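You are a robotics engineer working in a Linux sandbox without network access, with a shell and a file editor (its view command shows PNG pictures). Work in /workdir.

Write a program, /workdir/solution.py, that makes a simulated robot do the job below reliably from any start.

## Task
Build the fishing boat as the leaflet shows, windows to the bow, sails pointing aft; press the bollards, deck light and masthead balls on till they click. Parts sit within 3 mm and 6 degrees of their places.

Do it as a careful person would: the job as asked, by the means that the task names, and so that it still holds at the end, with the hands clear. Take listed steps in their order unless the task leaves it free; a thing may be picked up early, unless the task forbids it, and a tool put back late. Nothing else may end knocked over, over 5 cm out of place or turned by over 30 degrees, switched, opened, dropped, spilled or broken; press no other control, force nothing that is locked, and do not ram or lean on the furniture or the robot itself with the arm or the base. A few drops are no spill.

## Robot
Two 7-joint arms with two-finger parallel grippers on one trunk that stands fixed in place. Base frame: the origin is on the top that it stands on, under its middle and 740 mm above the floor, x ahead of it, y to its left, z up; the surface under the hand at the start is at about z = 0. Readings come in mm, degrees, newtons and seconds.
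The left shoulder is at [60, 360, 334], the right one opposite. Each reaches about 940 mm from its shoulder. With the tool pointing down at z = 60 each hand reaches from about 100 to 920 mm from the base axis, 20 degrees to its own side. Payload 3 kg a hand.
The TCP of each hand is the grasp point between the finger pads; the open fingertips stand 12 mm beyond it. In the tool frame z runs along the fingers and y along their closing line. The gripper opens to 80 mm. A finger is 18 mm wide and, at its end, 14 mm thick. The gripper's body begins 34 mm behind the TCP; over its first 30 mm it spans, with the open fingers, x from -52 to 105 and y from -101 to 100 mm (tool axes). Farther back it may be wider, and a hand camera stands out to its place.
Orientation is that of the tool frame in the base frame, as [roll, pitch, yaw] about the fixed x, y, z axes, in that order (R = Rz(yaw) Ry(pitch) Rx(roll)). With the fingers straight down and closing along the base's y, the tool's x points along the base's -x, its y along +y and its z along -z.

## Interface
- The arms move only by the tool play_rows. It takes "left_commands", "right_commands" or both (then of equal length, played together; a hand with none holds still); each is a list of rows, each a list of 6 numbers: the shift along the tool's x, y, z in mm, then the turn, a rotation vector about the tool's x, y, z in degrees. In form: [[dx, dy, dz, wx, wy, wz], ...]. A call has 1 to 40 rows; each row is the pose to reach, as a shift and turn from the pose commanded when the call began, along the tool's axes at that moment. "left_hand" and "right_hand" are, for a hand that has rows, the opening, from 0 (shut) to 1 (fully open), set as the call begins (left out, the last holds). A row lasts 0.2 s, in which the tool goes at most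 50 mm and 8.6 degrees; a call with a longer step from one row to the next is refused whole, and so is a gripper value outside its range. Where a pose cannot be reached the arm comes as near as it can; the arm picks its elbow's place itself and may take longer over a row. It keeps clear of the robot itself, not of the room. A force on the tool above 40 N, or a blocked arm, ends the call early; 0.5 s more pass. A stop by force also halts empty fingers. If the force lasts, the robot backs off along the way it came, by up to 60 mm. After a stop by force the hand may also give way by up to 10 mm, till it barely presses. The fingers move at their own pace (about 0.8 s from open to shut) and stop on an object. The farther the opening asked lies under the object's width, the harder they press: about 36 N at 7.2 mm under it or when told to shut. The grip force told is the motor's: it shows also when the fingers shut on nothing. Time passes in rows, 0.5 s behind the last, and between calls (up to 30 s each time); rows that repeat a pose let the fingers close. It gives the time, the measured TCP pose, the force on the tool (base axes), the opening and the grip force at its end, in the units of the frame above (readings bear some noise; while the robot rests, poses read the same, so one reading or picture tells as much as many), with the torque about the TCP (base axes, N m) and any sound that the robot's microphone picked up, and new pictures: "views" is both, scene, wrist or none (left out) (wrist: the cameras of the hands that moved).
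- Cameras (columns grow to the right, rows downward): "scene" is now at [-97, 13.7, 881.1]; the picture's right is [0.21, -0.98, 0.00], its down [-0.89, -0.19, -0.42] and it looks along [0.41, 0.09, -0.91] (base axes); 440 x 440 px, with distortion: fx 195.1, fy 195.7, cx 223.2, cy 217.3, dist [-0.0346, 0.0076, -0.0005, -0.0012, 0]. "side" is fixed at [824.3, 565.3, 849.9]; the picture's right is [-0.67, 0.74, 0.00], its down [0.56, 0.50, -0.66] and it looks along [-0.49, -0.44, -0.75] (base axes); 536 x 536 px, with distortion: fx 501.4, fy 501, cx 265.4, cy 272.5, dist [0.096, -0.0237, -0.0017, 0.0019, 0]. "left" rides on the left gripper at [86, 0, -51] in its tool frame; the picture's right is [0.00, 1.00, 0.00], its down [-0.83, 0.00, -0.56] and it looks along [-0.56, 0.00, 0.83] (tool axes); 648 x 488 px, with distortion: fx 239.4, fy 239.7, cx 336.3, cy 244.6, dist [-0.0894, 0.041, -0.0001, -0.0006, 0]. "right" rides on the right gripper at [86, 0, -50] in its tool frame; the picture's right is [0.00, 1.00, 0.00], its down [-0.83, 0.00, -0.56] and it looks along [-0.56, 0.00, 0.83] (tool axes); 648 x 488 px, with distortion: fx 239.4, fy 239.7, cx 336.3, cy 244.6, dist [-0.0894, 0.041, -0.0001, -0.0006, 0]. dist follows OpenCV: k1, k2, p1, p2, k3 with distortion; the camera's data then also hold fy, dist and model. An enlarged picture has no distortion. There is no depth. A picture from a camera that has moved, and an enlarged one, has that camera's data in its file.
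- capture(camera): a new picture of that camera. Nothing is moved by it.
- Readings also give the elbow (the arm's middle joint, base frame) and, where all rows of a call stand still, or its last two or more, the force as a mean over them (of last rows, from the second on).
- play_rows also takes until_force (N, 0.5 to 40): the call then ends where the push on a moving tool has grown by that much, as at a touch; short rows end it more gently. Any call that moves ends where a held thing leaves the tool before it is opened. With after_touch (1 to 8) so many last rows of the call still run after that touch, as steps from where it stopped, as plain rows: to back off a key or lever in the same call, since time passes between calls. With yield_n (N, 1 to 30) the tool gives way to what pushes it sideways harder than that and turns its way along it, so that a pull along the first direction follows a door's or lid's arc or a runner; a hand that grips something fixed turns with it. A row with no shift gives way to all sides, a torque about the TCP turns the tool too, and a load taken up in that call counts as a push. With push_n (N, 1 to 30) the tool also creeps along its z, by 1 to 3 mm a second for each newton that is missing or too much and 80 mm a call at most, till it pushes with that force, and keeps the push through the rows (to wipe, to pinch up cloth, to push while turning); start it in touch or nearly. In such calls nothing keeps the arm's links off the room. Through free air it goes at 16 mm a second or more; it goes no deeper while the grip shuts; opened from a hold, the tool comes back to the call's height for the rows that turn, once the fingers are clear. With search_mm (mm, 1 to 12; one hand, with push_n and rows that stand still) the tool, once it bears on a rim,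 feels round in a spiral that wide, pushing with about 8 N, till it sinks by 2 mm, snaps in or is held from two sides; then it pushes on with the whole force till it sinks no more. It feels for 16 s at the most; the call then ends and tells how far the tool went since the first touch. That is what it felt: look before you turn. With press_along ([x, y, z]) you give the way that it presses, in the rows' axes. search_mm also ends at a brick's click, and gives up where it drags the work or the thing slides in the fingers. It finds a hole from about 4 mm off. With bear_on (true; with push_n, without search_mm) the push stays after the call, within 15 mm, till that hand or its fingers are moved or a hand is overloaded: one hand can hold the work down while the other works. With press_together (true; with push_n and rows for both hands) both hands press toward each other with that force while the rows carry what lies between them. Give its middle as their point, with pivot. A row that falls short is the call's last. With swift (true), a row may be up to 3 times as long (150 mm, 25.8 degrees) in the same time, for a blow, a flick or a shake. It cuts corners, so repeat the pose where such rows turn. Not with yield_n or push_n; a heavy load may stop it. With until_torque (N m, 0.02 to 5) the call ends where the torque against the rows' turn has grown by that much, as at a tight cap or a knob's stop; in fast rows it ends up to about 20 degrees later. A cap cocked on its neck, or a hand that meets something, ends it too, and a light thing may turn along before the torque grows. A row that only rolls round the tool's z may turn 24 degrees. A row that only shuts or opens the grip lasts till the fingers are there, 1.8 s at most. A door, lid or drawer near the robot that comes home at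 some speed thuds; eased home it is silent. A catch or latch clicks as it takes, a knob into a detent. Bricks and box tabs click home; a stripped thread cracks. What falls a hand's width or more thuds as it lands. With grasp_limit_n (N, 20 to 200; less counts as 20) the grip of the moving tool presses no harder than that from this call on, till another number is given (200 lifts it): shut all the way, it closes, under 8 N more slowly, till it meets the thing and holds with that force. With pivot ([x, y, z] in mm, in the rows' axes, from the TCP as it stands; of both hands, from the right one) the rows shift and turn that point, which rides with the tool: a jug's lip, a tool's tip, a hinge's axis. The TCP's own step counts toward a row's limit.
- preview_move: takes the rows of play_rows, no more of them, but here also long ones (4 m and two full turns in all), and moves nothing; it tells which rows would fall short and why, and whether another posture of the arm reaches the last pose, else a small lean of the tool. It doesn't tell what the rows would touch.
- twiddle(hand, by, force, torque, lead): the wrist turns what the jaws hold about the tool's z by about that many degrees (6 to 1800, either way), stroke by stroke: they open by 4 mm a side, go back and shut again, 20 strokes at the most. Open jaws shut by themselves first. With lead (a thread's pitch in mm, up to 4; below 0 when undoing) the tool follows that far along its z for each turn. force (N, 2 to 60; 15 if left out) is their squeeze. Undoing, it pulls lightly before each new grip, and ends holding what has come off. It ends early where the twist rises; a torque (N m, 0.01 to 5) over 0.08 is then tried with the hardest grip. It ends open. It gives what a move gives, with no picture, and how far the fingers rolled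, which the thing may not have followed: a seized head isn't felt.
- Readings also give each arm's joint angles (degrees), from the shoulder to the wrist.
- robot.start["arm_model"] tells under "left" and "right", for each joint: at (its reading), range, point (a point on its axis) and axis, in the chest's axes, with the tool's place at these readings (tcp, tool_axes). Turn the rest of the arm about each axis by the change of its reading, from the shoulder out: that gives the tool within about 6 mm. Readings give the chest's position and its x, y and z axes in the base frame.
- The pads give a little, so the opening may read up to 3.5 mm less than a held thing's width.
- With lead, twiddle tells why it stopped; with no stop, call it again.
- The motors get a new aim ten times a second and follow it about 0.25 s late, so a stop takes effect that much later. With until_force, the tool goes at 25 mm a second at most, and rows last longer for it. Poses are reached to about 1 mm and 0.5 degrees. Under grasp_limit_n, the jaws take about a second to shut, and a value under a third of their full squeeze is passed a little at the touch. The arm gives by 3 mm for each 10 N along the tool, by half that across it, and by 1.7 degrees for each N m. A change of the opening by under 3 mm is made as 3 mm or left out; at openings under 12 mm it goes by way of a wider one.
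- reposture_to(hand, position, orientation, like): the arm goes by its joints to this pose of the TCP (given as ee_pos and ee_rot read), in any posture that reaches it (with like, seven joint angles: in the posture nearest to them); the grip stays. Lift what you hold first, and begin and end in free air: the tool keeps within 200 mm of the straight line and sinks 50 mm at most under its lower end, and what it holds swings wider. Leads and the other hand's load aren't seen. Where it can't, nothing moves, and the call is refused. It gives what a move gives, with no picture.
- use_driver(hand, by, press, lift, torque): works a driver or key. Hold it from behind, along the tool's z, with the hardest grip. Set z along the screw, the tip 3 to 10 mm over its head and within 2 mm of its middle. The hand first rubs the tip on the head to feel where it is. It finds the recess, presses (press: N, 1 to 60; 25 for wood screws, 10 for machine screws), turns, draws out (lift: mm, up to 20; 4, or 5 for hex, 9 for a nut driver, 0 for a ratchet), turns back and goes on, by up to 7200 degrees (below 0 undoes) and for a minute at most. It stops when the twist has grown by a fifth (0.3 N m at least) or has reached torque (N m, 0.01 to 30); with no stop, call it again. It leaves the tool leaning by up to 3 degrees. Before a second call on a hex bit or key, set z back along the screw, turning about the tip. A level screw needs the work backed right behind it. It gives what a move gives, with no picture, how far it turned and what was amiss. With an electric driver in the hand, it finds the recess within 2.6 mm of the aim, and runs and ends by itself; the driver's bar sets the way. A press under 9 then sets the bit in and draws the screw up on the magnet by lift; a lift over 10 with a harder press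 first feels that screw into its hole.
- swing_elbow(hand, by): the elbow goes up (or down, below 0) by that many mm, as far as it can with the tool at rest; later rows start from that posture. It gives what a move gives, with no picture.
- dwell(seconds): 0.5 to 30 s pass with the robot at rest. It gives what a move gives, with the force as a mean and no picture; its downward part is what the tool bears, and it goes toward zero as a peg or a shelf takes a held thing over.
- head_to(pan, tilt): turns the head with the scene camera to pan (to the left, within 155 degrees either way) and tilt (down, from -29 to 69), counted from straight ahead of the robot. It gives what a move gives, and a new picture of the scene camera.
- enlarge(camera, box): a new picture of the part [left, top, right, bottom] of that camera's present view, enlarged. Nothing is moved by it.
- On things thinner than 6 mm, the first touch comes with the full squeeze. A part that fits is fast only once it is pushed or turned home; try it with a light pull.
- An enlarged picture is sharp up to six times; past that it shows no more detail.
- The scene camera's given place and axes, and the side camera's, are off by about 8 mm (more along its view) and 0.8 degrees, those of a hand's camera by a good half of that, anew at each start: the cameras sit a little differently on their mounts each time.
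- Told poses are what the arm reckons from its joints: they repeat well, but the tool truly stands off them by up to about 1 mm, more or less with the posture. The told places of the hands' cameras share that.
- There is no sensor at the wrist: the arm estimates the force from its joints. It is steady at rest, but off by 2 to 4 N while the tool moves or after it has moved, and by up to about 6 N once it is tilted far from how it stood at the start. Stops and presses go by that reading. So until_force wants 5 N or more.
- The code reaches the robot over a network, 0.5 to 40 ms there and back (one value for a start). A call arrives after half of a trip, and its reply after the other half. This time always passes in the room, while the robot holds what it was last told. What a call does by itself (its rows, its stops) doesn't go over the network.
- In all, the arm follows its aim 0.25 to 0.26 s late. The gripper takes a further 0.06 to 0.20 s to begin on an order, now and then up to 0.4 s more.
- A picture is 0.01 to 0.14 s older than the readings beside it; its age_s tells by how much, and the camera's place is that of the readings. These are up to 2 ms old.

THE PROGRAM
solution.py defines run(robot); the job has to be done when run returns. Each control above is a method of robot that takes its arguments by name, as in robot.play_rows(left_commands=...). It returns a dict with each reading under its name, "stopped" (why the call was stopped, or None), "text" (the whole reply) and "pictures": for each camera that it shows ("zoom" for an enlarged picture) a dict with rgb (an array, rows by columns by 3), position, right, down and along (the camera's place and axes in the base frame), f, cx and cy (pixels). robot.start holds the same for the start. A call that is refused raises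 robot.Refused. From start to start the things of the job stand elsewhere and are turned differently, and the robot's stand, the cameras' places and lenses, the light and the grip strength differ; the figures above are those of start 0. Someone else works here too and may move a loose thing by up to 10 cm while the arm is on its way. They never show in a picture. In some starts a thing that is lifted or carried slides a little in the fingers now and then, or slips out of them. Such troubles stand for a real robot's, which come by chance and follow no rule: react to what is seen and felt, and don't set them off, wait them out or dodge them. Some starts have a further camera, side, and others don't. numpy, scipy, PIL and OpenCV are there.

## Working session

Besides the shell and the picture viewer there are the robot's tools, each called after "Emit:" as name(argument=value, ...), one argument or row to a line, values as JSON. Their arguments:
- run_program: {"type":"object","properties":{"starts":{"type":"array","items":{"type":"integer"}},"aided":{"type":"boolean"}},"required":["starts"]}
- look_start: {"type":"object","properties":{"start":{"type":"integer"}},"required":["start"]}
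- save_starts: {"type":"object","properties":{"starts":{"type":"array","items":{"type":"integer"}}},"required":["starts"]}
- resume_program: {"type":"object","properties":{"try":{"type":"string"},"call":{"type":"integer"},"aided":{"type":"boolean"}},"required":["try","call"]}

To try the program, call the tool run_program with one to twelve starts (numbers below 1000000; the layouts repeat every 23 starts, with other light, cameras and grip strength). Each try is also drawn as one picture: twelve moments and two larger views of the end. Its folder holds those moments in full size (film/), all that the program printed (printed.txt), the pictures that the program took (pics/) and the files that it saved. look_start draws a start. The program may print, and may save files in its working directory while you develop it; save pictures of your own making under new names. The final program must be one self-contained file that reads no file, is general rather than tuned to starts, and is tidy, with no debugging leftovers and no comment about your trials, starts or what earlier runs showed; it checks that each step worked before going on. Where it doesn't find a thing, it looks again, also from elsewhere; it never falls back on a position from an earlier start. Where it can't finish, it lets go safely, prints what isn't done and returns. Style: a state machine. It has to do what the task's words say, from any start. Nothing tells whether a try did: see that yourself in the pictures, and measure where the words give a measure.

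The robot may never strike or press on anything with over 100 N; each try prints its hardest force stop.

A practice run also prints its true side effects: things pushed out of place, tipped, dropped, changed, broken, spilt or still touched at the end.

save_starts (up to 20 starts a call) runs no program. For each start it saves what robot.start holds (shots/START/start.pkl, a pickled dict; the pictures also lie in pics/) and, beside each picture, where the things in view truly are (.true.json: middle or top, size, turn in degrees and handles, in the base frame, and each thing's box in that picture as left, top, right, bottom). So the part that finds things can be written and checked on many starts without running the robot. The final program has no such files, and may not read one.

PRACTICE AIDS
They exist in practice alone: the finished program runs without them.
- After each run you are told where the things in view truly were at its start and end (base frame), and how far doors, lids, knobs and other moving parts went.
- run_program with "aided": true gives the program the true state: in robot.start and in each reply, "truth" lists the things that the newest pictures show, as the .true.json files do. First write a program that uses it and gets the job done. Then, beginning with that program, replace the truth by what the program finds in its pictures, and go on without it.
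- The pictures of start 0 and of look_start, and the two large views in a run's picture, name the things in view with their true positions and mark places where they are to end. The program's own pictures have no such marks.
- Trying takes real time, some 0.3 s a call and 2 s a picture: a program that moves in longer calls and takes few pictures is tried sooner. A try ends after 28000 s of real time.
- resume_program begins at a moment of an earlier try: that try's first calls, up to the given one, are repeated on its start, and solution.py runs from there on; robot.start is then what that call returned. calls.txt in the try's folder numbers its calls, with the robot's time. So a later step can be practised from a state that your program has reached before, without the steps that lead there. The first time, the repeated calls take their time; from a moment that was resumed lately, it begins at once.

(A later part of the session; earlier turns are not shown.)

```bash
cd /workdir && python3 dev/cl.py 13_0 318; awk '/== plan deck light/{f=1} f' runs/013_start1/log.txt | cut -c1-330 | head -70
```

```text
318 play_rows {'until_force': 7}
time: 396.1
left_ee_pos: [274.2, 359.7, 672.3]
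left_ee_rot: [179.9, 0.2, 135.0]
left_ft_force: [0.3, 0.7, 0.7]
left_torque: [-0.04, -0.02, -0.13]
left_grip_width: 51.1
left_grip_force: 0.1
left_joint angles: [1.1, -45.1, -0.4, 105.1, -0.3, 119.8, -44.4]
left_elbow: [-105.8, 363.9, 615.2]
right_ee_pos: [285.1, 100.4, 97.1]
right_ee_rot: [-179.7, -15.7, -90.3]
right_ft_force: [-2.5, 2.2, -0.4]
right_torque: [-0.15, -0.18, -0.12]
right_grip_width: 53.6
right_grip_force: 36.0
right_joint angles: [115.3, 34.7, -49.8, 123.0, 25.3, 51.5, -41.2]
right_elbow: [21.9, -131.0, 564.1]
right joints allow a turn about the tool's z of: [90.0, -190.0]
stopped in row 18 (right hand): the force on the tool changed by as much as was asked; the commanded pose now lies on the row's line, as far along as the tool got {'stopped': "stopped in row 18 (right hand): the force on the tool changed by as much as was asked; the commanded pose now lies on the row's line, as far along as the tool got", 'time': 396.1, "right joints allow a turn about the tool's z of": [90.0, -190.0], 'stopped in row 18 (right hand)': "the force on the tool changed by as much as was asked; the commanded pose now lies on the row's line, as far along as the tool got"}
[311] == plan deck light t=323
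[311]   transfer: right cost 10.6 (pick 1.5 place 2.5) w16 grip [-8.4 -0.  14.9] tilt 62 slant 28/62 q [ 15.  12.  -5. 147.  54.  37.  36.] -> [  43.   29.   -4.  109.   36.   97. -155.] z 143 idle 0 3.7s
[311] == approach deck light t=323
[311]   find_route: right 1 legs to [ 15.  12.  -5. 147.  54.  37.  36.] tcp [ 456. -250.   78.] 0.0s
[315]   examine: fore masthead ball (657.85 -284.57 -0.00 | yaw -0.0 lean 0.0) cover 0.40 share 0.20 0.0s
[315]   identify: [ 643.7 -275.9   12. ] r22 STRANGER 0.1s
[316]   examine: deck light (442.77 -203.68 8.00 | yaw -77.5 lean 90.0) cover 0.89 share 0.65 0.1s
[316]   find_again: (442.77 -203.68 8.00 | yaw -77.5 lean 90.0) 0.2s
[316] == take deck light t=330
   [317] r rows3 [ 0.8 -1.  35.  -1.  -0.1  2.1] right_hand=0.35 -> [449.5, -234.0, 47.3] F [-2.0, 0.3, 0.1] w 27.6 0.1 
[318]   triangulate: 2 (442.56 -203.77 8.21 | yaw -73.9 lean 90.0) share 0.68 in tool [9.13, 0.79, 49.08]
   [319] r rows7 [-0.1  0.9 34.7 -0.   0.2 -0.7] until_force=10 right_hand=0.35 -> [446.5, -218.1, 17.0] F [-1.8, 0.8, -1.4] w 27.6 0.1 
[320]   triangulate: 3 (442.49 -203.78 8.26 | yaw -73.4 lean 90.0) share 0.55 in tool [9.17, -0.68, 14.82]
   [321] r rows1 [0. 0. 0. 0. 0. 0.] right_hand=0.0 -> [446.5, -218.2, 16.9] F [-1.8, 0.8, -1.4] w 15.0 35.8 
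   [322] r rows4 [ 16.3   0.2 -31.    0.    0.    0. ]  -> [446.6, -218.6, 51.9] F [-1.1, 0.3, -0.4] w 15.0 36.2 
[322] == carry deck light t=336
[322]   find_route: right 2 legs to [  43.   29.   -4.  109.   36.   97. -155.] tcp [338.  24. 176.] 0.0s
[326]   track: hull True (330.00 67.30 0.22 | yaw 89.0 lean 0.0) 0.1s
[327]   measure_grip: [0.01, 0.01, 0.01, 0.01, -0.15, -0.0] share 0.46 part in tool [9.14, 0.01, 14.85] part (327.99 24.19 161.10 | yaw 178.7 lean 0.1) 0.0s
[328]   measure_grip: [0.02, 0.04, 0.01, 0.0, -0.2, -0.0] share 0.53 part in tool [9.11, 0.04, 14.9] part (327.93 24.15 161.19 | yaw 178.7 lean 0.3) 0.0s
[328]   measure_seat: (328.94 24.31 128.35 | yaw 89.0 lean 0.0) hull (329.72 67.27 0.34 | yaw 89.0 lean 0.0) 0.1s
[328] == set_on deck light t=343
   [329] r rows3 [19.7 -0.2  9.4  0.   0.3 -0. ]  -> [338.2, 24.4, 154.3] F [1.1, 0.2, -2.9] w 15.0 36.3 
[330]   measure_grip: [0.02, -0.01, 0.01, 0.01, 0.04, -0.0] share 0.30 part in tool [9.14, 0.03, 14.9] part (329.13 24.27 139.68 | yaw 178.8 lean 0.2) 0.0s
   [331] r rows6 [ 7.3 -0.1  4.1 -0.  -0.2  0.1] until_force=7 -> [337.9, 24.1, 149.2] F [0.8, -0.1, -3.4] w 15.0 36.0 stopped in row 6 (right hand): the force on the tool changed by as much as was asked; the commanded pose now lies on the row's line, as far along as the tool got
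[331] BLOCKED the deck light sticks 5.7 mm above its seat
[331] == recover deck light t=346
trouble: the deck light sticks 5.7 mm above its seat
   [332] r rows2 [-24.3   0.1 -11.9   0.1  -0.5   0.1]  -> [337.3, 23.8, 175.8] F [0.2, -0.7, -3.5] w 15.0 36.2 
[332] == search deck light t=347
[332] == plan deck light t=347
[332] == carry deck light t=347
[333]   track: hull True (329.72 67.27 0.34 | yaw 89.0 lean 0.0) 0.1s
[334]   measure_grip: [0.03, -0.02, 0.01, 0.01, -0.27, -0.0] share 0.53 part in tool [9.1, 0.0, 14.96] part (328.67 24.00 161.23 | yaw 178.8 lean 0.7) 0.0s
[335]   measure_grip: [0.06, -0.02, 0.02, 0.01, -0.42, -0.0] share 0.65 part in tool [9.05, -0.02, 15.05] part (328.57 24.12 161.14 | yaw 178.8 lean 1.1) 0.0s
[335]   measure_seat: (329.26 24.19 128.29 | yaw 89.0 lean 0.0) hull (330.06 67.15 0.28 | yaw 89.0 lean 0.0) 0.1s
[335] == set_on deck light t=347
   [336] r rows3 [19.4 -0.1  9.7  0.   1.1 -0. ]  -> [337.5, 23.6, 153.9] F [0.8, 0.5, -2.7] w 15.0 35.8 
[337]   measure_grip: [0.02, 0.02, 0.01, 0.01, -0.05, -0.0] share 0.32 part in tool [9.05, -0.0, 15.06] part (328.64 23.81 139.03 | yaw 178.8 lean 0.4) 0.0s
   [338] r rows6 [ 7.  -0.4  3.2 -0.1  0.4  0.1] until_force=7 -> [337.7, 24.2, 149.2] F [0.5, 0.3, -3.3] w 15.0 35.8 stopped in row 6 (right hand): the force on the tool changed by as much as was asked; the commanded pose now lies on the row's line, as far along as the tool got
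[338] BLOCKED the deck light sticks 5.7 mm above its seat
[338] == recover deck light t=350
trouble: the deck light sticks 5.7 mm above its seat
   [339] r rows2 [-23.5   0.2 -13.1  -0.1  -1.4   0.1]  -> [337.7, 24.5, 177.0] F [2.0, 0.6, -5.0] w 15.0 35.7 
[339] == search deck light t=351
[339] == plan deck light t=351
[339] == carry deck light t=351
[339]   find_route: right 1 legs to [  43.   28.   -5.  109.   36.   97. -155.] tcp [338.  24. 176.] 0.0s
[341]   track: hull True (330.06 67.15 0.28 | yaw 89.0 lean 0.0) 0.1s
[342]   measure_grip: [0.09, 0.0, 0.03, 0.0, -0.34, -0.0] share 0.67 part in tool [9.04, 0.0, 15.14] part (329.06 24.09 161.65 | yaw 179.1 lean 0.4) 0.0s
[343]   measure_grip: [0.03, -0.01, 0.01, 0.01, -0.26, -0.0] share 0.68 part in tool [9.01, -0.01, 15.19] part (328.90 24.20 161.56 | yaw 179.1 lean 0.7) 0.0s
[343]   measure_seat: (329.06 24.37 128.27 | yaw 89.0 lean 0.0) hull (329.82 67.33 0.26 | yaw 89.0 lean 0.0) 0.1s
[343] == set_on deck light t=352
   [344] r rows3 [19.4 -0.2 10.7 -0.   0.7  0.1]  -> [338.3, 24.3, 154.0] F [2.9, 0.4, -3.6] w 15.0 35.5 
[345]   measure_grip: [0.03, -0.01, 0.01, 0.01, -0.13, -0.0] share 0.37 part in tool [9.01, -0.02, 15.22] part (329.38 24.24 138.69 | yaw 179.1 lean 0.4) 0.0s
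   [346] r rows5 [ 6.2 -0.2  4.  -0.1  0.3  0.1] until_force=7 -> [337.6, 24.3, 149.1] F [2.4, 0.7, -3.8] w 15.0 35.8 stopped in row 5 (right hand): the force on the tool changed by as much as was asked; the commanded pose now lies on the row's line, as far along as the tool got
[346] BLOCKED the deck light sticks 5.4 mm above its seat
[346] == recover deck light t=356
trouble: the deck light sticks 5.4 mm above its seat
   [347] r rows2 [-23.9   0.3 -14.    0.1  -1.1  -0.2]  -> [337.4, 24.2, 177.3] F [1.5, -0.2, -3.6] w 15.0 36.7 
[347] == search deck light t=357
[347] == plan deck light t=357
[347] == carry deck light t=357
[348]   track: hull True (329.82 67.33 0.26 | yaw 89.0 lean 0.0) 0.1s
[349]   measure_grip: [0.03, -0.03, 0.01, 0.0, -0.4, -0.0] share 0.58 part in tool [8.93, -0.06, 15.3] part (328.67 23.69 162.41 | yaw 179.1 lean 1.5) 0.0s
[350]   measure_grip: [0.06, 0.02, 0.02, -0.01, -0.5, 0.0] share 0.65 part in tool [8.85, -0.04, 15.39] part (328.65 23.67 162.42 | yaw 179.1 lean 2.0) 0.0s
[350]   measure_seat: (329.15 24.14 128.33 | yaw 89.0 lean 0.0) hull (329.91 67.10 0.32 | yaw 89.0 lean 0.0) 0.1s
[350] == set_on deck light t=357
   [351] r rows3 [20.  -0.5 10.9 -0.1  2.   0.1]  -> [338.0, 24.6, 153.9] F [1.2, -0.4, -2.9] w 15.0 36.5 
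[352]   measure_grip: [-0.02, 0.04, -0.0, -0.0, -0.25, -0.0] share 0.49 part in tool [8.77, 0.0, 15.43] part (329.51 24.67 138.85 | yaw 179.1 lean 0.2) 0.0s
```

```bash
cd /workdir && awk '/== plan wheelhouse/{f=1} f' runs/013_start9/log.txt | cut -c1-260 | head -50; grep -h "measure_fitted\|heard\|snap" runs/013_start*/log.txt | cut -c1-200
```

```text
[259] == plan wheelhouse t=266
[259]   transfer: right cost 9.8 (pick 4.6 place 2.2) w46 grip [-1.   0.  31.9] tilt 15 slant 15/15 q [  88.   10.  -15.  157. -158.  -28. -170.] -> [ 66.  17.   3. 116.  -8.  61. -18.] z 120 idle 0 5.5s
[259] == approach wheelhouse t=266
[259]   find_route: right 2 legs to [  88.   10.  -15.  157. -158.  -28. -170.] tcp [  56. -176.   99.] 0.7s
[266]   examine: wheelhouse (40.83 -189.34 -0.00 | yaw -138.3 lean 0.0) cover 0.90 share 0.53 0.1s
[266]   find_again: (40.83 -189.34 -0.00 | yaw -138.3 lean 0.0) 0.1s
[266] == take wheelhouse t=280
   [267] r rows3 [ 1.7  0.3 35.3 -0.2 -0.  -0.3] right_hand=0.72 -> [47.8, -182.9, 66.3] F [-0.6, -0.1, 0.3] w 58.1 0.0 
[268]   triangulate: 2 (41.31 -188.91 -0.51 | yaw -138.6 lean 0.0) share 0.48 in tool [-8.24, -0.05, 66.74]
   [269] r rows8 [-1.1 -0.  35.7  0.   0.2  0.2] until_force=10 right_hand=0.72 -> [41.7, -187.5, 31.0] F [-0.7, -0.5, 0.9] w 58.1 0.1 
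[270]   triangulate: 3 (41.44 -188.87 -0.69 | yaw -138.4 lean 0.0) share 0.78 in tool [-7.07, -0.46, 31.0]
   [271] r rows1 [0. 0. 0. 0. 0. 0.] right_hand=0.0 -> [41.6, -187.6, 31.2] F [-0.7, -0.4, 0.5] w 45.6 31.0 
   [272] r rows4 [  9.1   0.1 -33.8   0.    0.    0. ]  -> [41.6, -188.2, 66.5] F [0.4, 0.0, -2.0] w 45.6 30.7 
[272] == carry wheelhouse t=287
[272]   find_route: right 2 legs to [ 66.  17.   3. 116.  -8.  61. -18.] tcp [271. 141. 193.] 6.9s
   [273] REFUSED reposture_to it found no way there; nothing moved
[273] BLOCKED it found no way there; nothing moved
[273] == recover wheelhouse t=287
trouble: it found no way there; nothing moved
[273] == search wheelhouse t=287
[273] == plan wheelhouse t=287
[273] == carry wheelhouse t=287
[273]   find_route: right NONE 6.4s
[273] BLOCKED no free way for the right arm
[273] == recover wheelhouse t=287
trouble: no free way for the right arm
[273] == search wheelhouse t=287
[273] == plan wheelhouse t=287
[273] == carry wheelhouse t=287
[273]   find_route: right 2 legs to [ 43.  19.  27. 116. -16.  63. -13.] tcp [271. 141. 193.] 7.4s
   [274] REFUSED reposture_to it found no way there; nothing moved
[274] BLOCKED it found no way there; nothing moved
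[274] == recover wheelhouse t=287
trouble: it found no way there; nothing moved
[274] == search wheelhouse t=287
[274] == plan wheelhouse t=287
[274] == carry wheelhouse t=287
[274]   find_route: right 2 legs to [108.  22. -41. 116.   9.  62. -30.] tcp [271. 141. 193.] 7.6s
   [275] REFUSED reposture_to it found no way there; nothing moved
[275] BLOCKED it found no way there; nothing moved
[275] == recover wheelhouse t=287
trouble: it found no way there; nothing moved
[275] == search wheelhouse t=287
[275] == plan wheelhouse t=287
[275] == carry wheelhouse t=287
[275]   find_route: right NONE 8.9s
[275] BLOCKED no free way for the right arm
[275] == recover wheelhouse t=287
trouble: no free way for the right arm
[275] == search wheelhouse t=287
[131]   measure_fitted: 0.7896206406495003 off [-0.06, 0.09, 0.28] [-0.1, -0.1, 0.0] 0.1s
   [176] r rows1 [ 0.5 -0.2  1.4  0.   0.   0. ]  -> [310.0, 205.8, 92.1] F [-0.3, -1.9, 22.5] w 0.0 26.3 heard: snap
[179]   measure_fitted: 0.5783097771883591 off [0.06, 0.03, 0.17] [-0.0, 0.1, -0.0] 0.1s
   [203] r rows1 [ 0.2 -0.2  1.4  0.   0.   0. ]  -> [257.7, 205.0, 77.2] F [-0.8, -3.5, 13.6] w 13.6 35.9 heard: snap
[207]   measure_fitted: 0.5086130389990681 off [0.03, -0.0, 0.21] [-0.0, 0.0, -0.0] 0.1s
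[230]   measure_fitted: 0.7072051774213156 off [0.0, -0.22, -1.42] [0.2, 0.0, -0.4] 0.1s
[278]   measure_fitted: 0.58637826311509 off [0.01, 0.29, -1.56] [-0.3, 0.0, 0.1] 0.1s
[102]   measure_fitted: 0.7937040333792036 off [-0.06, -0.03, -0.06] [0.0, -0.0, 0.0] 0.1s
   [124] r rows1 [ 0.  -0.1  1.4  0.   0.   0. ]  -> [301.2, -96.9, 76.3] F [-0.4, -0.1, 3.9] w 13.6 36.2 heard: snap
[128]   measure_fitted: 0.5588056260668677 off [0.06, 0.06, -0.8] [-0.0, 0.0, -0.0] 0.1s
   [152] r rows1 [0.  0.1 1.4 0.  0.  0. ]  -> [353.6, -98.1, 77.3] F [-1.2, 0.4, 11.1] w 13.6 36.1 heard: snap
[156]   measure_fitted: 0.5335958222329158 off [0.04, -0.08, -0.64] [0.0, 0.0, 0.0] 0.1s
[180]   measure_fitted: 0.6668188632283745 off [-0.16, -0.04, -0.16] [0.1, -0.2, -0.3] 0.1s
[204]   measure_fitted: 0.5564214594540886 off [0.16, 0.09, 0.15] [-0.1, 0.2, -0.2] 0.1s
[235]   measure_fitted: 0.9180505391494498 off [0.03, -0.09, -0.16] [0.1, 0.1, -0.1] 0.1s
[257]   measure_fitted: 0.5874082740203297 off [0.08, -0.04, -1.04] [0.1, 0.0, 0.0] 0.1s
[283]   measure_fitted: 0.8315207161888283 off [0.03, 0.29, -0.52] [-0.3, -0.0, -0.3] 0.1s
[311]   measure_fitted: 0.6767978426480259 off [0.13, -0.04, -0.65] [-0.1, 0.3, -0.3] 0.1s
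[81]   measure_fitted: 0.7612731327396043 off [-0.1, 0.26, 1.14] [-0.2, -0.1, 0.0] 0.1s
   [128] r rows1 [ 0.2 -0.4  1.4  0.   0.   0. ]  -> [293.6, 262.2, 92.1] F [0.0, -1.8, 21.2] w 0.0 21.7 heard: snap
[131]   measure_fitted: 0.6125707394712115 off [0.06, 0.02, 0.54] [-0.0, 0.0, -0.0] 0.1s
   [157] r rows1 [0.1 0.7 1.4 0.  0.  0. ]  -> [241.5, 260.5, 76.9] F [0.1, -3.9, 8.1] w 13.6 31.0 heard: snap
[161]   measure_fitted: 0.6514419614712069 off [-0.01, 0.01, -0.4] [-0.0, 0.0, -0.0] 0.1s
[188]   measure_fitted: 0.6116056811970733 off [-0.06, 0.2, -1.77] [-0.2, -0.1, 0.0] 0.1s
[209]   measure_fitted: 0.6404024765583329 off [-0.03, 0.32, -0.33] [-0.3, -0.1, -0.7] 0.1s
[237]   measure_fitted: 0.9397620074828789 off [0.15, 0.1, -0.61] [-0.1, 0.2, -0.0] 0.1s
[259]   measure_fitted: 0.5692937592405375 off [0.02, 0.02, -1.28] [0.0, 0.1, 0.0] 0.1s
```

```bash
cd /workdir && cat > dev/pic.py <<'E'
import sys; A=sys.argv[1:]; sys.argv=['x']; exec(open('/workdir/dev/replay.py').read().split("if __name__")[0])
pm=picmap(A[0]); mont([pm[int(k)] for k in A[3:]],'/workdir/v/a.png',int(A[1]),float(A[2]))
E
python3 dev/pic.py 13_1 2 1 326 328 330 401
```

```text
Traceback (most recent call last):
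  File "/workdir/dev/pic.py", line 2, in <module>
    pm=picmap(A[0]); mont([pm[int(k)] for k in A[3:]],'/workdir/v/a.png',int(A[1]),float(A[2]))
                           ~~^^^^^^^^
KeyError: 401
```

View /workdir/v/a.png

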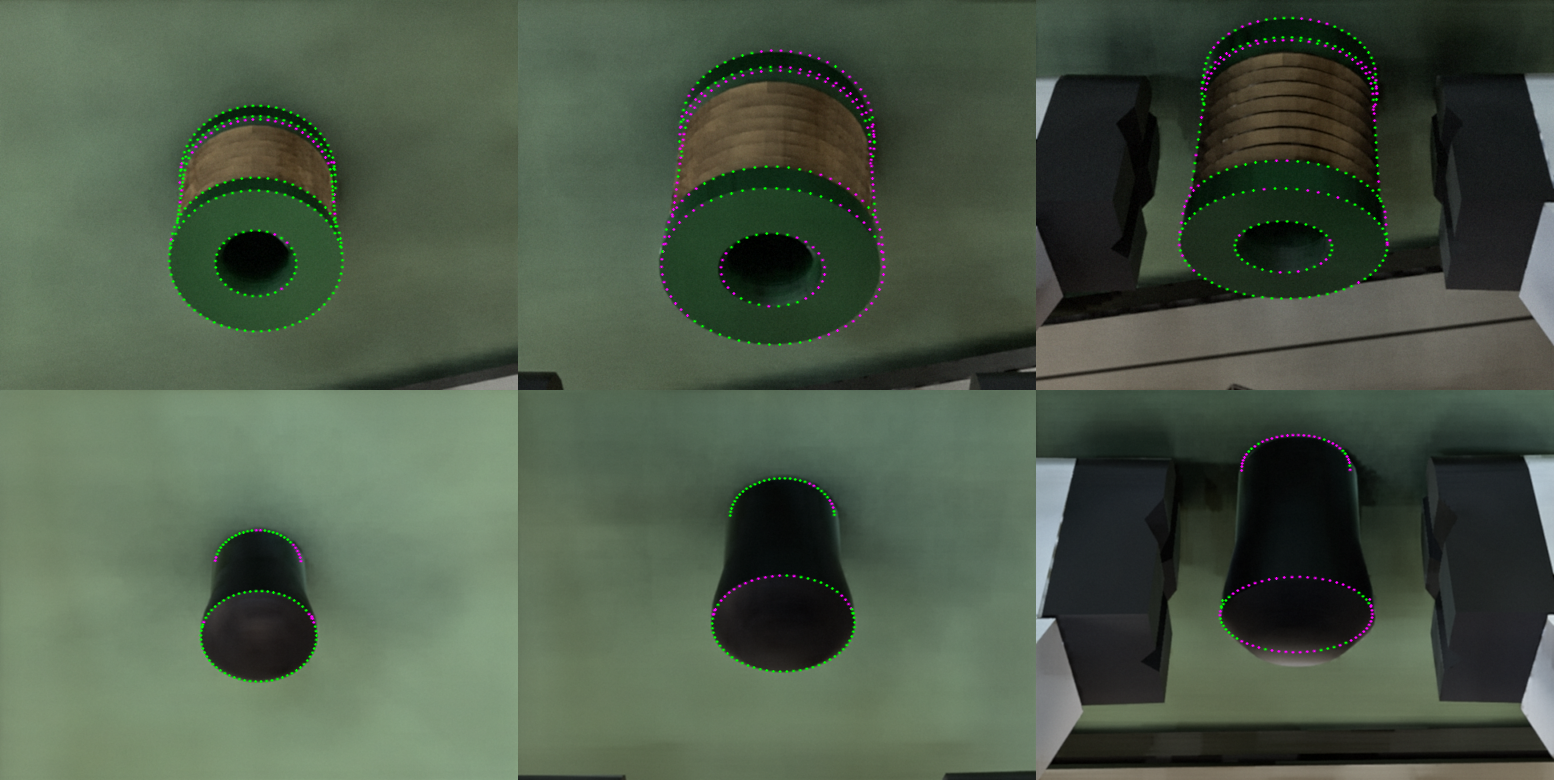

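```bash
cd /workdir && python3 dev/pic.py 13_1 3 0.8 320 326 328 330 345 352
```

```text
(no output)
```

View /workdir/v/a.png

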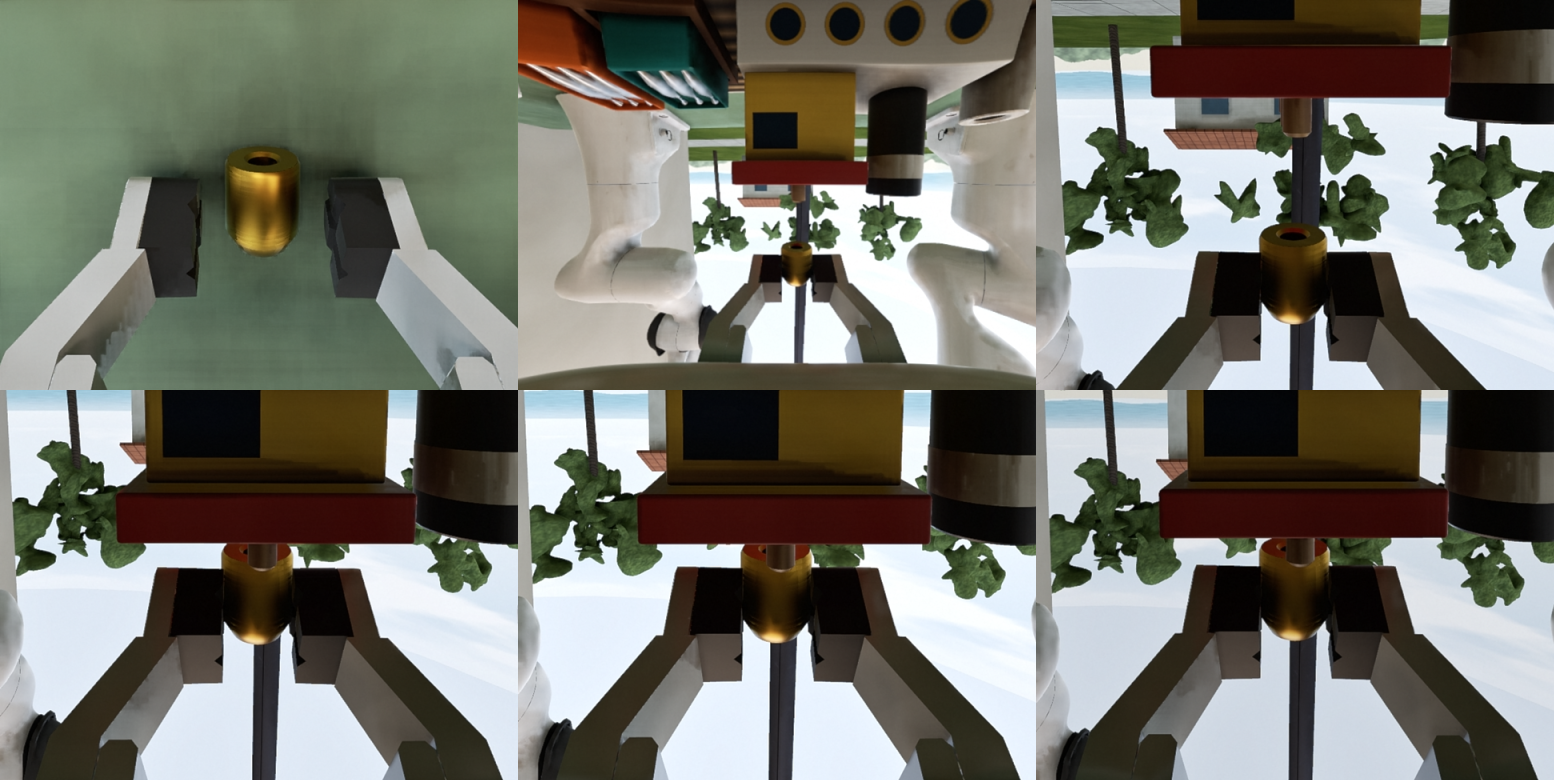

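```bash
cd /workdir && cat > dev/r5.py <<'E'
import sys; sys.argv=['x']; exec(open('/workdir/dev/replay.py').read().split("if __name__")[0])
import io
LOG=io.StringIO()
ims=[]
_ms=Scout.measure_grip
def ms(s,hand,view):
    r=_ms(s,hand,view)
    if REC.n in (328,330,350):
        W=s.world; view.screens=[]
        items=[(W.hull.shape,W.hull.pose),(hand.load.shape,hand.load.pose)]+[(p.shape,p.pose) for st,p in W.parts.items() if st.name in('cabin roof','wheelhouse','smokestack')]
        im=draw(view,items,2.4); ims.append(im[:900,300:1300])
    return r
Scout.measure_grip=ms
replay('13_1',331)
mont(ims,'v/a.png',2,0.9)
E
time python3 dev/r5.py
```

```text
real	0m42.046s
user	0m48.540s
sys	0m0.500s
```

View /workdir/v/a.png

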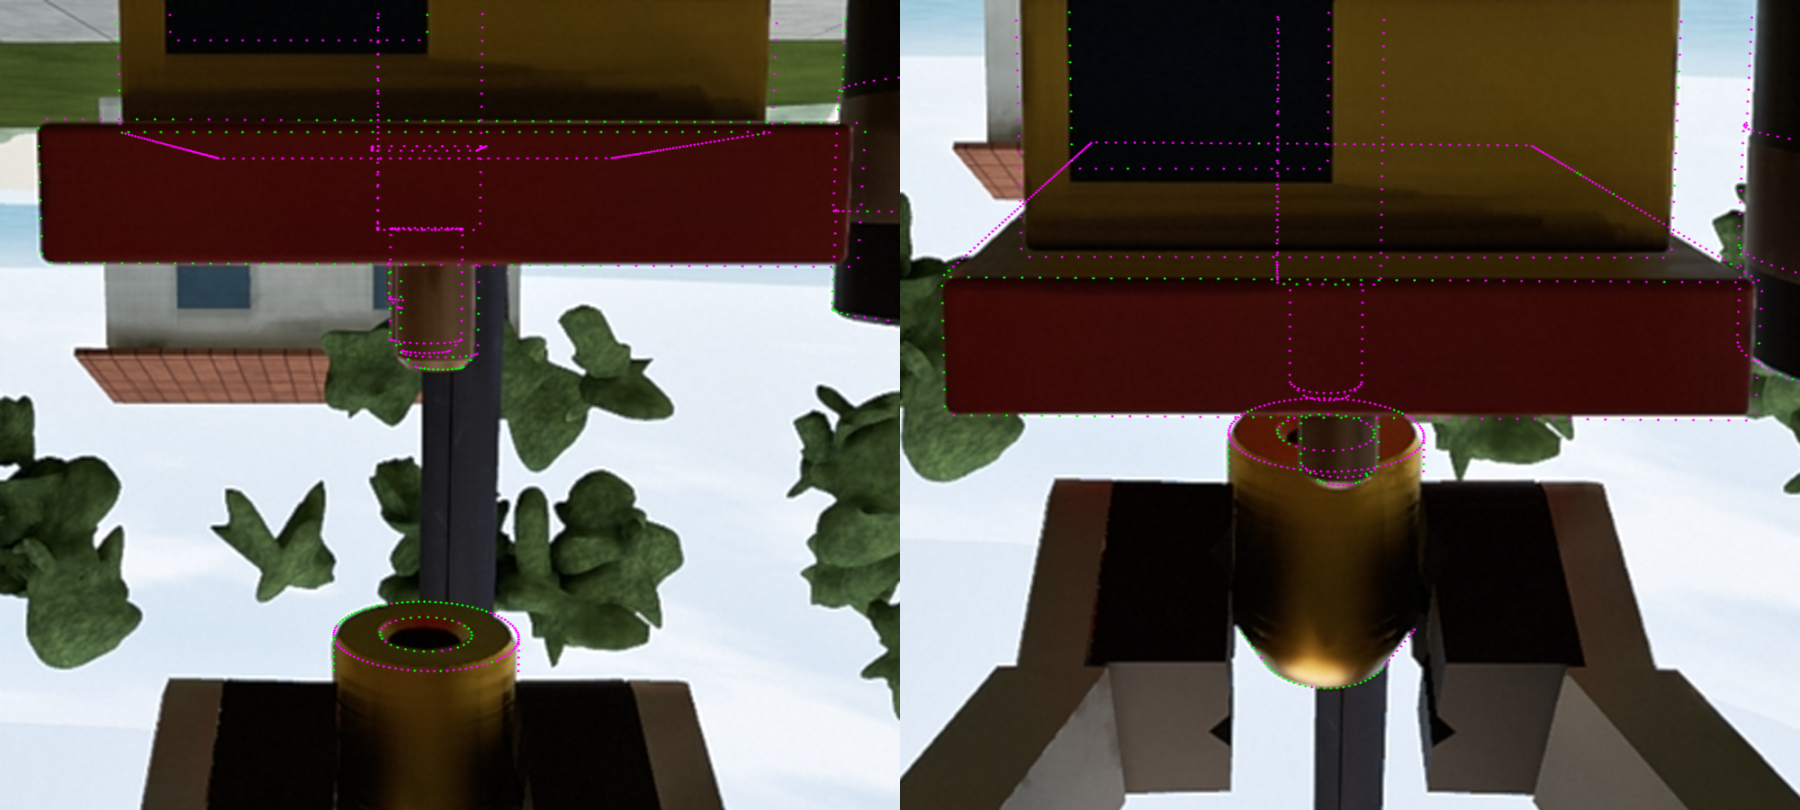

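```bash
cd /workdir && cat > dev/x5.py <<'E'
def run(robot):
    r=robot.start; H='right'
    def pose(r): return frame(r[H+'_ee_pos'],rotation=Rotation.from_euler('xyz',r[H+'_ee_rot'],degrees=True).as_matrix())
    R=pose(r)[:3,:3]
    def mv(d,**k):
        r=robot.play_rows(**{H+'_commands':[[*(np.array(d,float)@R),0,0,0]]},**k)
        print(d,r[H+'_ee_pos'],r[H+'_ft_force'],r[H+'_torque'],r.get('heard'),r['stopped'] and 'STOP'); return r
    print(r[H+'_ee_pos'],r[H+'_ft_force'])
    for i in range(13):
        r=mv([0,0,-1.0])
        if r.get('heard'): break
    robot.enlarge(camera=H,box=[240,150,440,300])
E
python3 build.py dev/x5.py
```

```text
(no output)
```

Emit:
resume_program(
  try="013_start1",
  call=329,
  aided=true,
)

```text
start 1: the program ran to its end; ended at 353 s after 14 calls; force stops 0; side effects: boat light is still touched; picture: runs/014_start1/film.png
truly, at the start (base frame, mm): boat hull middle [330.0, 69.0, 68.0], turned 89.0 degrees; deckhouse middle [82.0, -149.0, 13.0], turned 102.0 degrees; wheelhouse middle [243.0, -348.0, 16.0], turned 153.0 degrees; cabin roof middle [130.0, 91.0, 8.0], turned -104.0 degrees; red side lamp middle [494.0, 340.0, 9.0], turned 6.0 degrees; green side lamp middle [539.0, 441.0, 9.0], turned -77.0 degrees; smokestack middle [441.0, -44.0, 23.0], turned -34.0 degrees; teal fish load middle [455.0, -293.0, 12.0], turned 68.0 degrees; orange fish load middle [494.0, 33.0, 12.0], turned 107.0 degrees; winch drum middle [374.0, -221.0, 11.0], turned 99.0 degrees; mast middle [436.0, 346.0, 82.0], turned -89.0 degrees; orange sail middle [366.0, 381.0, 54.0], turned -89.0 degrees; mast middle [434.0, 496.0, 82.0], turned -89.0 degrees; white sail middle [364.0, 485.0, 48.0],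 turned -89.0 degrees; mast collar middle [472.0, 247.0, 8.0], turned 25.0 degrees; deck light middle [445.0, -214.0, 8.0], turned -63.0 degrees
truly, at the end (base frame, mm): boat hull middle [330.0, 68.0, 68.0], turned 89.0 degrees; deckhouse middle [329.0, 1.0, 75.0], turned -91.0 degrees; wheelhouse middle [329.0, 24.0, 104.0], turned 89.0 degrees; cabin roof middle [329.0, 25.0, 128.0], turned 89.0 degrees; red side lamp middle [494.0, 340.0, 9.0], turned 6.0 degrees; green side lamp middle [539.0, 441.0, 9.0], turned -77.0 degrees; smokestack middle [329.0, -23.0, 111.0], turned -64.0 degrees; teal fish load middle [330.0, 79.0, 74.0], turned 89.0 degrees; orange fish load middle [330.0, 118.0, 74.0], turned 89.0 degrees; winch drum middle [332.0, 208.0, 73.0], turned -157.0 degrees; mast middle [436.0, 346.0, 82.0], turned -89.0 degrees; orange sail middle [366.0, 381.0, 54.0], turned -89.0 degrees; mast middle [434.0, 496.0, 82.0], turned -89.0 degrees; white sail middle [364.0, 485.0, 48.0], turned -89.0 degrees; mast collar middle [472.0, 247.0, 8.0], turned 25.0 degrees; deck light middle [329.0, 24.0, 142.0], turned 0.0 degrees
[338.0, 24.3, 154.5] [1.1, 0.2, -2.9]
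[0, 0, -1.0] [338.0, 24.5, 153.5] [0.7, 0.0, -3.0] [0.01, 0.32, 0.17] None None
[0, 0, -1.0] [338.1, 24.3, 152.3] [0.5, 0.0, -3.3] [0.01, 0.33, 0.16] None None
[0, 0, -1.0] [337.9, 24.4, 151.4] [0.1, -1.2, -2.8] [0.01, 0.35, 0.09] None None
[0, 0, -1.0] [337.8, 24.1, 150.8] [-2.1, -2.0, -0.9] [0.01, 0.35, 0.07] None None
[0, 0, -1.0] [337.8, 24.1, 150.5] [-2.0, -2.0, 0.2] [0.01, 0.36, 0.11] None None
[0, 0, -1.0] [337.9, 24.0, 149.8] [-0.6, -1.9, 1.6] [0.03, 0.36, 0.06] None None
[0, 0, -1.0] [337.9, 24.0, 149.6] [-2.6, -3.0, 3.8] [0.01, 0.4, 0.06] None None
[0, 0, -1.0] [337.8, 24.2, 149.1] [-0.9, -2.7, 5.8] [-0.01, 0.39, 0.07] None None
[0, 0, -1.0] [337.8, 24.2, 148.7] [-1.4, -3.6, 8.9] [0.0, 0.42, 0.06] None None
[0, 0, -1.0] [337.8, 24.2, 148.7] [-1.6, -3.9, 10.1] [0.0, 0.45, 0.05] None None
[0, 0, -1.0] [337.8, 24.2, 147.7] [-1.8, -4.3, 12.4] [-0.03, 0.49, 0.04] None None
[0, 0, -1.0] [337.9, 24.1, 147.0] [-2.3, -4.6, 15.2] [-0.02, 0.48, 0.09] None None
[0, 0, -1.0] [337.9, 24.1, 146.8] [-2.4, -4.8, 16.6] [-0.02, 0.49, 0.08] None None
```

```bash
cd /workdir && ls runs/014_start1 runs/014_start1/pics runs/014_start1/film && python3 mont.py v/a.png 2 1 $(ls runs/014_start1/pics/*.png | tail -1) $(ls runs/014_start1/film/* | tail -3)
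```

```text
runs/014_start1:
calls.txt
film
film.png
pics
printed.txt
solution.py

runs/014_start1/film:
00_0s.png
01_25s.png
02_42s.png
03_66s.png
04_86s.png
05_109s.png
06_131s.png
07_167s.png
08_200s.png
09_249s.png
10_295s.png
11_353s.png

runs/014_start1/pics:
382_zoom.json
382_zoom.png
```

View /workdir/v/a.png

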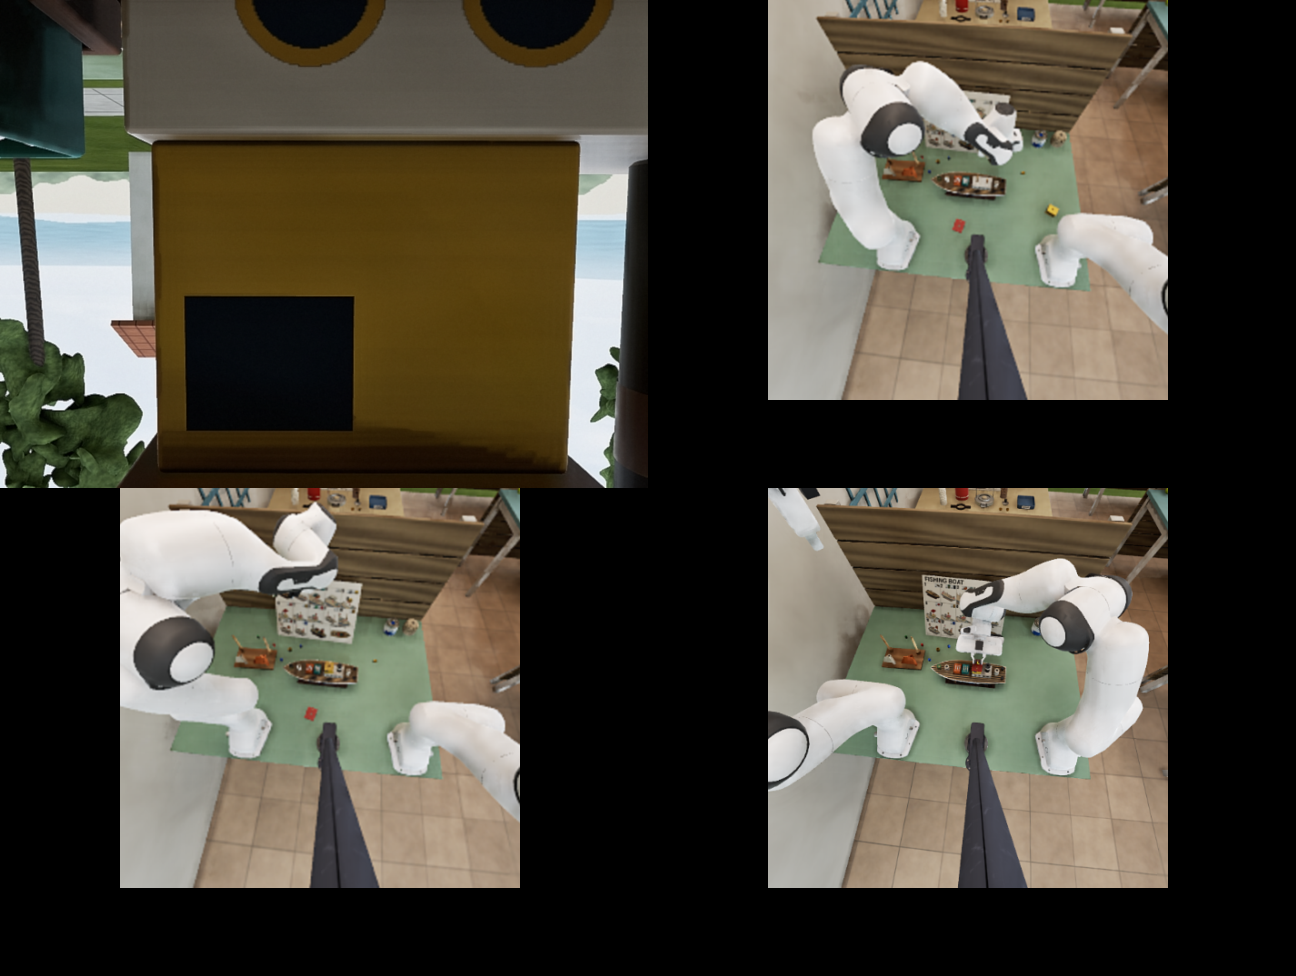

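```bash
cd /workdir && cat > dev/x5.py <<'E'
def run(robot):
    r=robot.start; H='right'
    def pose(r): return frame(r[H+'_ee_pos'],rotation=Rotation.from_euler('xyz',r[H+'_ee_rot'],degrees=True).as_matrix())
    P0=pose(r); R=P0[:3,:3]; last=[r]
    def mv(d,**k):
        r=robot.play_rows(**{H+'_commands':[[*(np.array(d,float)@R),0,0,0]]},**k); last[0]=r
        return r
    def show(r): return f"{r[H+'_ee_pos']} {r[H+'_ft_force']} {r.get('heard') or ''} {'STOP' if r['stopped'] else ''}"
    for dx,dy in ((-1.2,0),(1.2,0),(0,-1)):
        mv([dx,dy,0]); print('offset',dx,dy,show(last[0])); n=0
        for i in range(4):
            r=mv([0,0,-2.0]); n+=2; print('  ',show(r))
            if r.get('heard') or r[H+'_ft_force'][2]>9: break
        robot.enlarge(camera=H,box=[240,280,440,430])
        mv([0,0,n]); mv([-dx,-dy,0])
    print('full')
    for i in range(12):
        r=mv([0,0,-2.0]); print('  ',show(r))
        if r.get('heard') or r[H+'_ft_force'][2]>30: break
    robot.enlarge(camera=H,box=[240,280,440,430])
E
python3 build.py dev/x5.py
```

```text
(no output)
```

Emit:
resume_program(
  try="013_start1",
  call=329,
  aided=true,
)

```text
start 1: the program ran to its end; ended at 364 s after 32 calls; force stops 0; side effects: boat light is still touched; picture: runs/015_start1/film.png
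truly, at the start (base frame, mm): boat hull middle [330.0, 69.0, 68.0], turned 89.0 degrees; deckhouse middle [82.0, -149.0, 13.0], turned 102.0 degrees; wheelhouse middle [243.0, -348.0, 16.0], turned 153.0 degrees; cabin roof middle [130.0, 91.0, 8.0], turned -104.0 degrees; red side lamp middle [494.0, 340.0, 9.0], turned 6.0 degrees; green side lamp middle [539.0, 441.0, 9.0], turned -77.0 degrees; smokestack middle [441.0, -44.0, 23.0], turned -34.0 degrees; teal fish load middle [455.0, -293.0, 12.0], turned 68.0 degrees; orange fish load middle [494.0, 33.0, 12.0], turned 107.0 degrees; winch drum middle [374.0, -221.0, 11.0], turned 99.0 degrees; mast middle [436.0, 346.0, 82.0], turned -89.0 degrees; orange sail middle [366.0, 381.0, 54.0], turned -89.0 degrees; mast middle [434.0, 496.0, 82.0], turned -89.0 degrees; white sail middle [364.0, 485.0, 48.0], turned -89.0 degrees; mast collar middle [472.0, 247.0, 8.0], turned 25.0 degrees; deck light middle [445.0, -214.0, 8.0], turned -63.0 degrees
truly, at the end (base frame, mm): boat hull middle [330.0, 68.0, 68.0], turned 89.0 degrees; deckhouse middle [329.0, 1.0, 75.0], turned -91.0 degrees; wheelhouse middle [329.0, 24.0, 104.0], turned 89.0 degrees; cabin roof middle [329.0, 25.0, 128.0], turned 89.0 degrees; red side lamp middle [494.0, 340.0, 9.0], turned 6.0 degrees; green side lamp middle [539.0, 441.0, 9.0], turned -77.0 degrees; smokestack middle [329.0, -23.0, 111.0], turned -64.0 degrees; teal fish load middle [330.0, 79.0, 74.0], turned 89.0 degrees; orange fish load middle [330.0, 118.0, 74.0], turned 89.0 degrees; winch drum middle [332.0, 208.0, 73.0], turned -157.0 degrees; mast middle [436.0, 346.0, 82.0], turned -89.0 degrees; orange sail middle [366.0, 381.0, 54.0], turned -89.0 degrees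; mast middle [434.0, 496.0, 82.0], turned -89.0 degrees; white sail middle [364.0, 485.0, 48.0], turned -89.0 degrees; mast collar middle [472.0, 247.0, 8.0], turned 25.0 degrees; deck light middle [329.0, 24.0, 139.0], turned 0.0 degrees
offset -1.2 0 [336.9, 24.4, 154.5] [0.8, 0.1, -3.0]  
   [337.1, 24.2, 152.3] [0.4, 0.3, -2.9]  
   [337.6, 24.2, 150.9] [1.3, -0.4, -1.2]  
   [337.5, 24.1, 150.0] [-0.1, -0.8, 1.1]  
   [337.5, 24.3, 149.0] [-0.9, -1.5, 6.3]  
offset 1.2 0 [339.6, 24.6, 153.9] [0.5, 1.0, -2.8]  
   [339.5, 24.5, 152.3] [0.5, 0.5, -3.0]  
   [339.6, 24.6, 151.2] [0.4, -0.3, 0.9]  
   [339.7, 24.6, 151.1] [-0.7, -1.6, 6.5]  
   [340.0, 24.7, 150.8] [-0.9, -1.9, 11.9]  
offset 0 -1 [337.8, 23.5, 153.7] [2.4, 0.2, -3.8]  
   [338.0, 23.6, 151.5] [2.1, 0.1, -3.0]  
   [338.0, 24.2, 150.2] [2.1, 1.2, -0.7]  
   [337.9, 24.0, 149.5] [1.8, 2.3, 2.5]  
   [337.9, 24.1, 149.0] [0.7, 1.5, 6.4]  
full
   [338.2, 24.0, 151.8] [2.0, -0.3, -2.3]  
   [338.0, 24.2, 150.3] [0.4, 0.7, 0.0]  
   [337.9, 24.4, 149.4] [0.3, -1.0, 4.0]  
   [338.0, 24.2, 148.5] [-0.2, -2.4, 9.2]  
   [338.0, 24.3, 147.5] [-0.4, -2.7, 11.5]  
   [337.9, 24.2, 146.7] [-1.5, -3.4, 16.1]  
   [337.9, 24.3, 143.5] [-1.3, -2.7, 12.5] snap
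```

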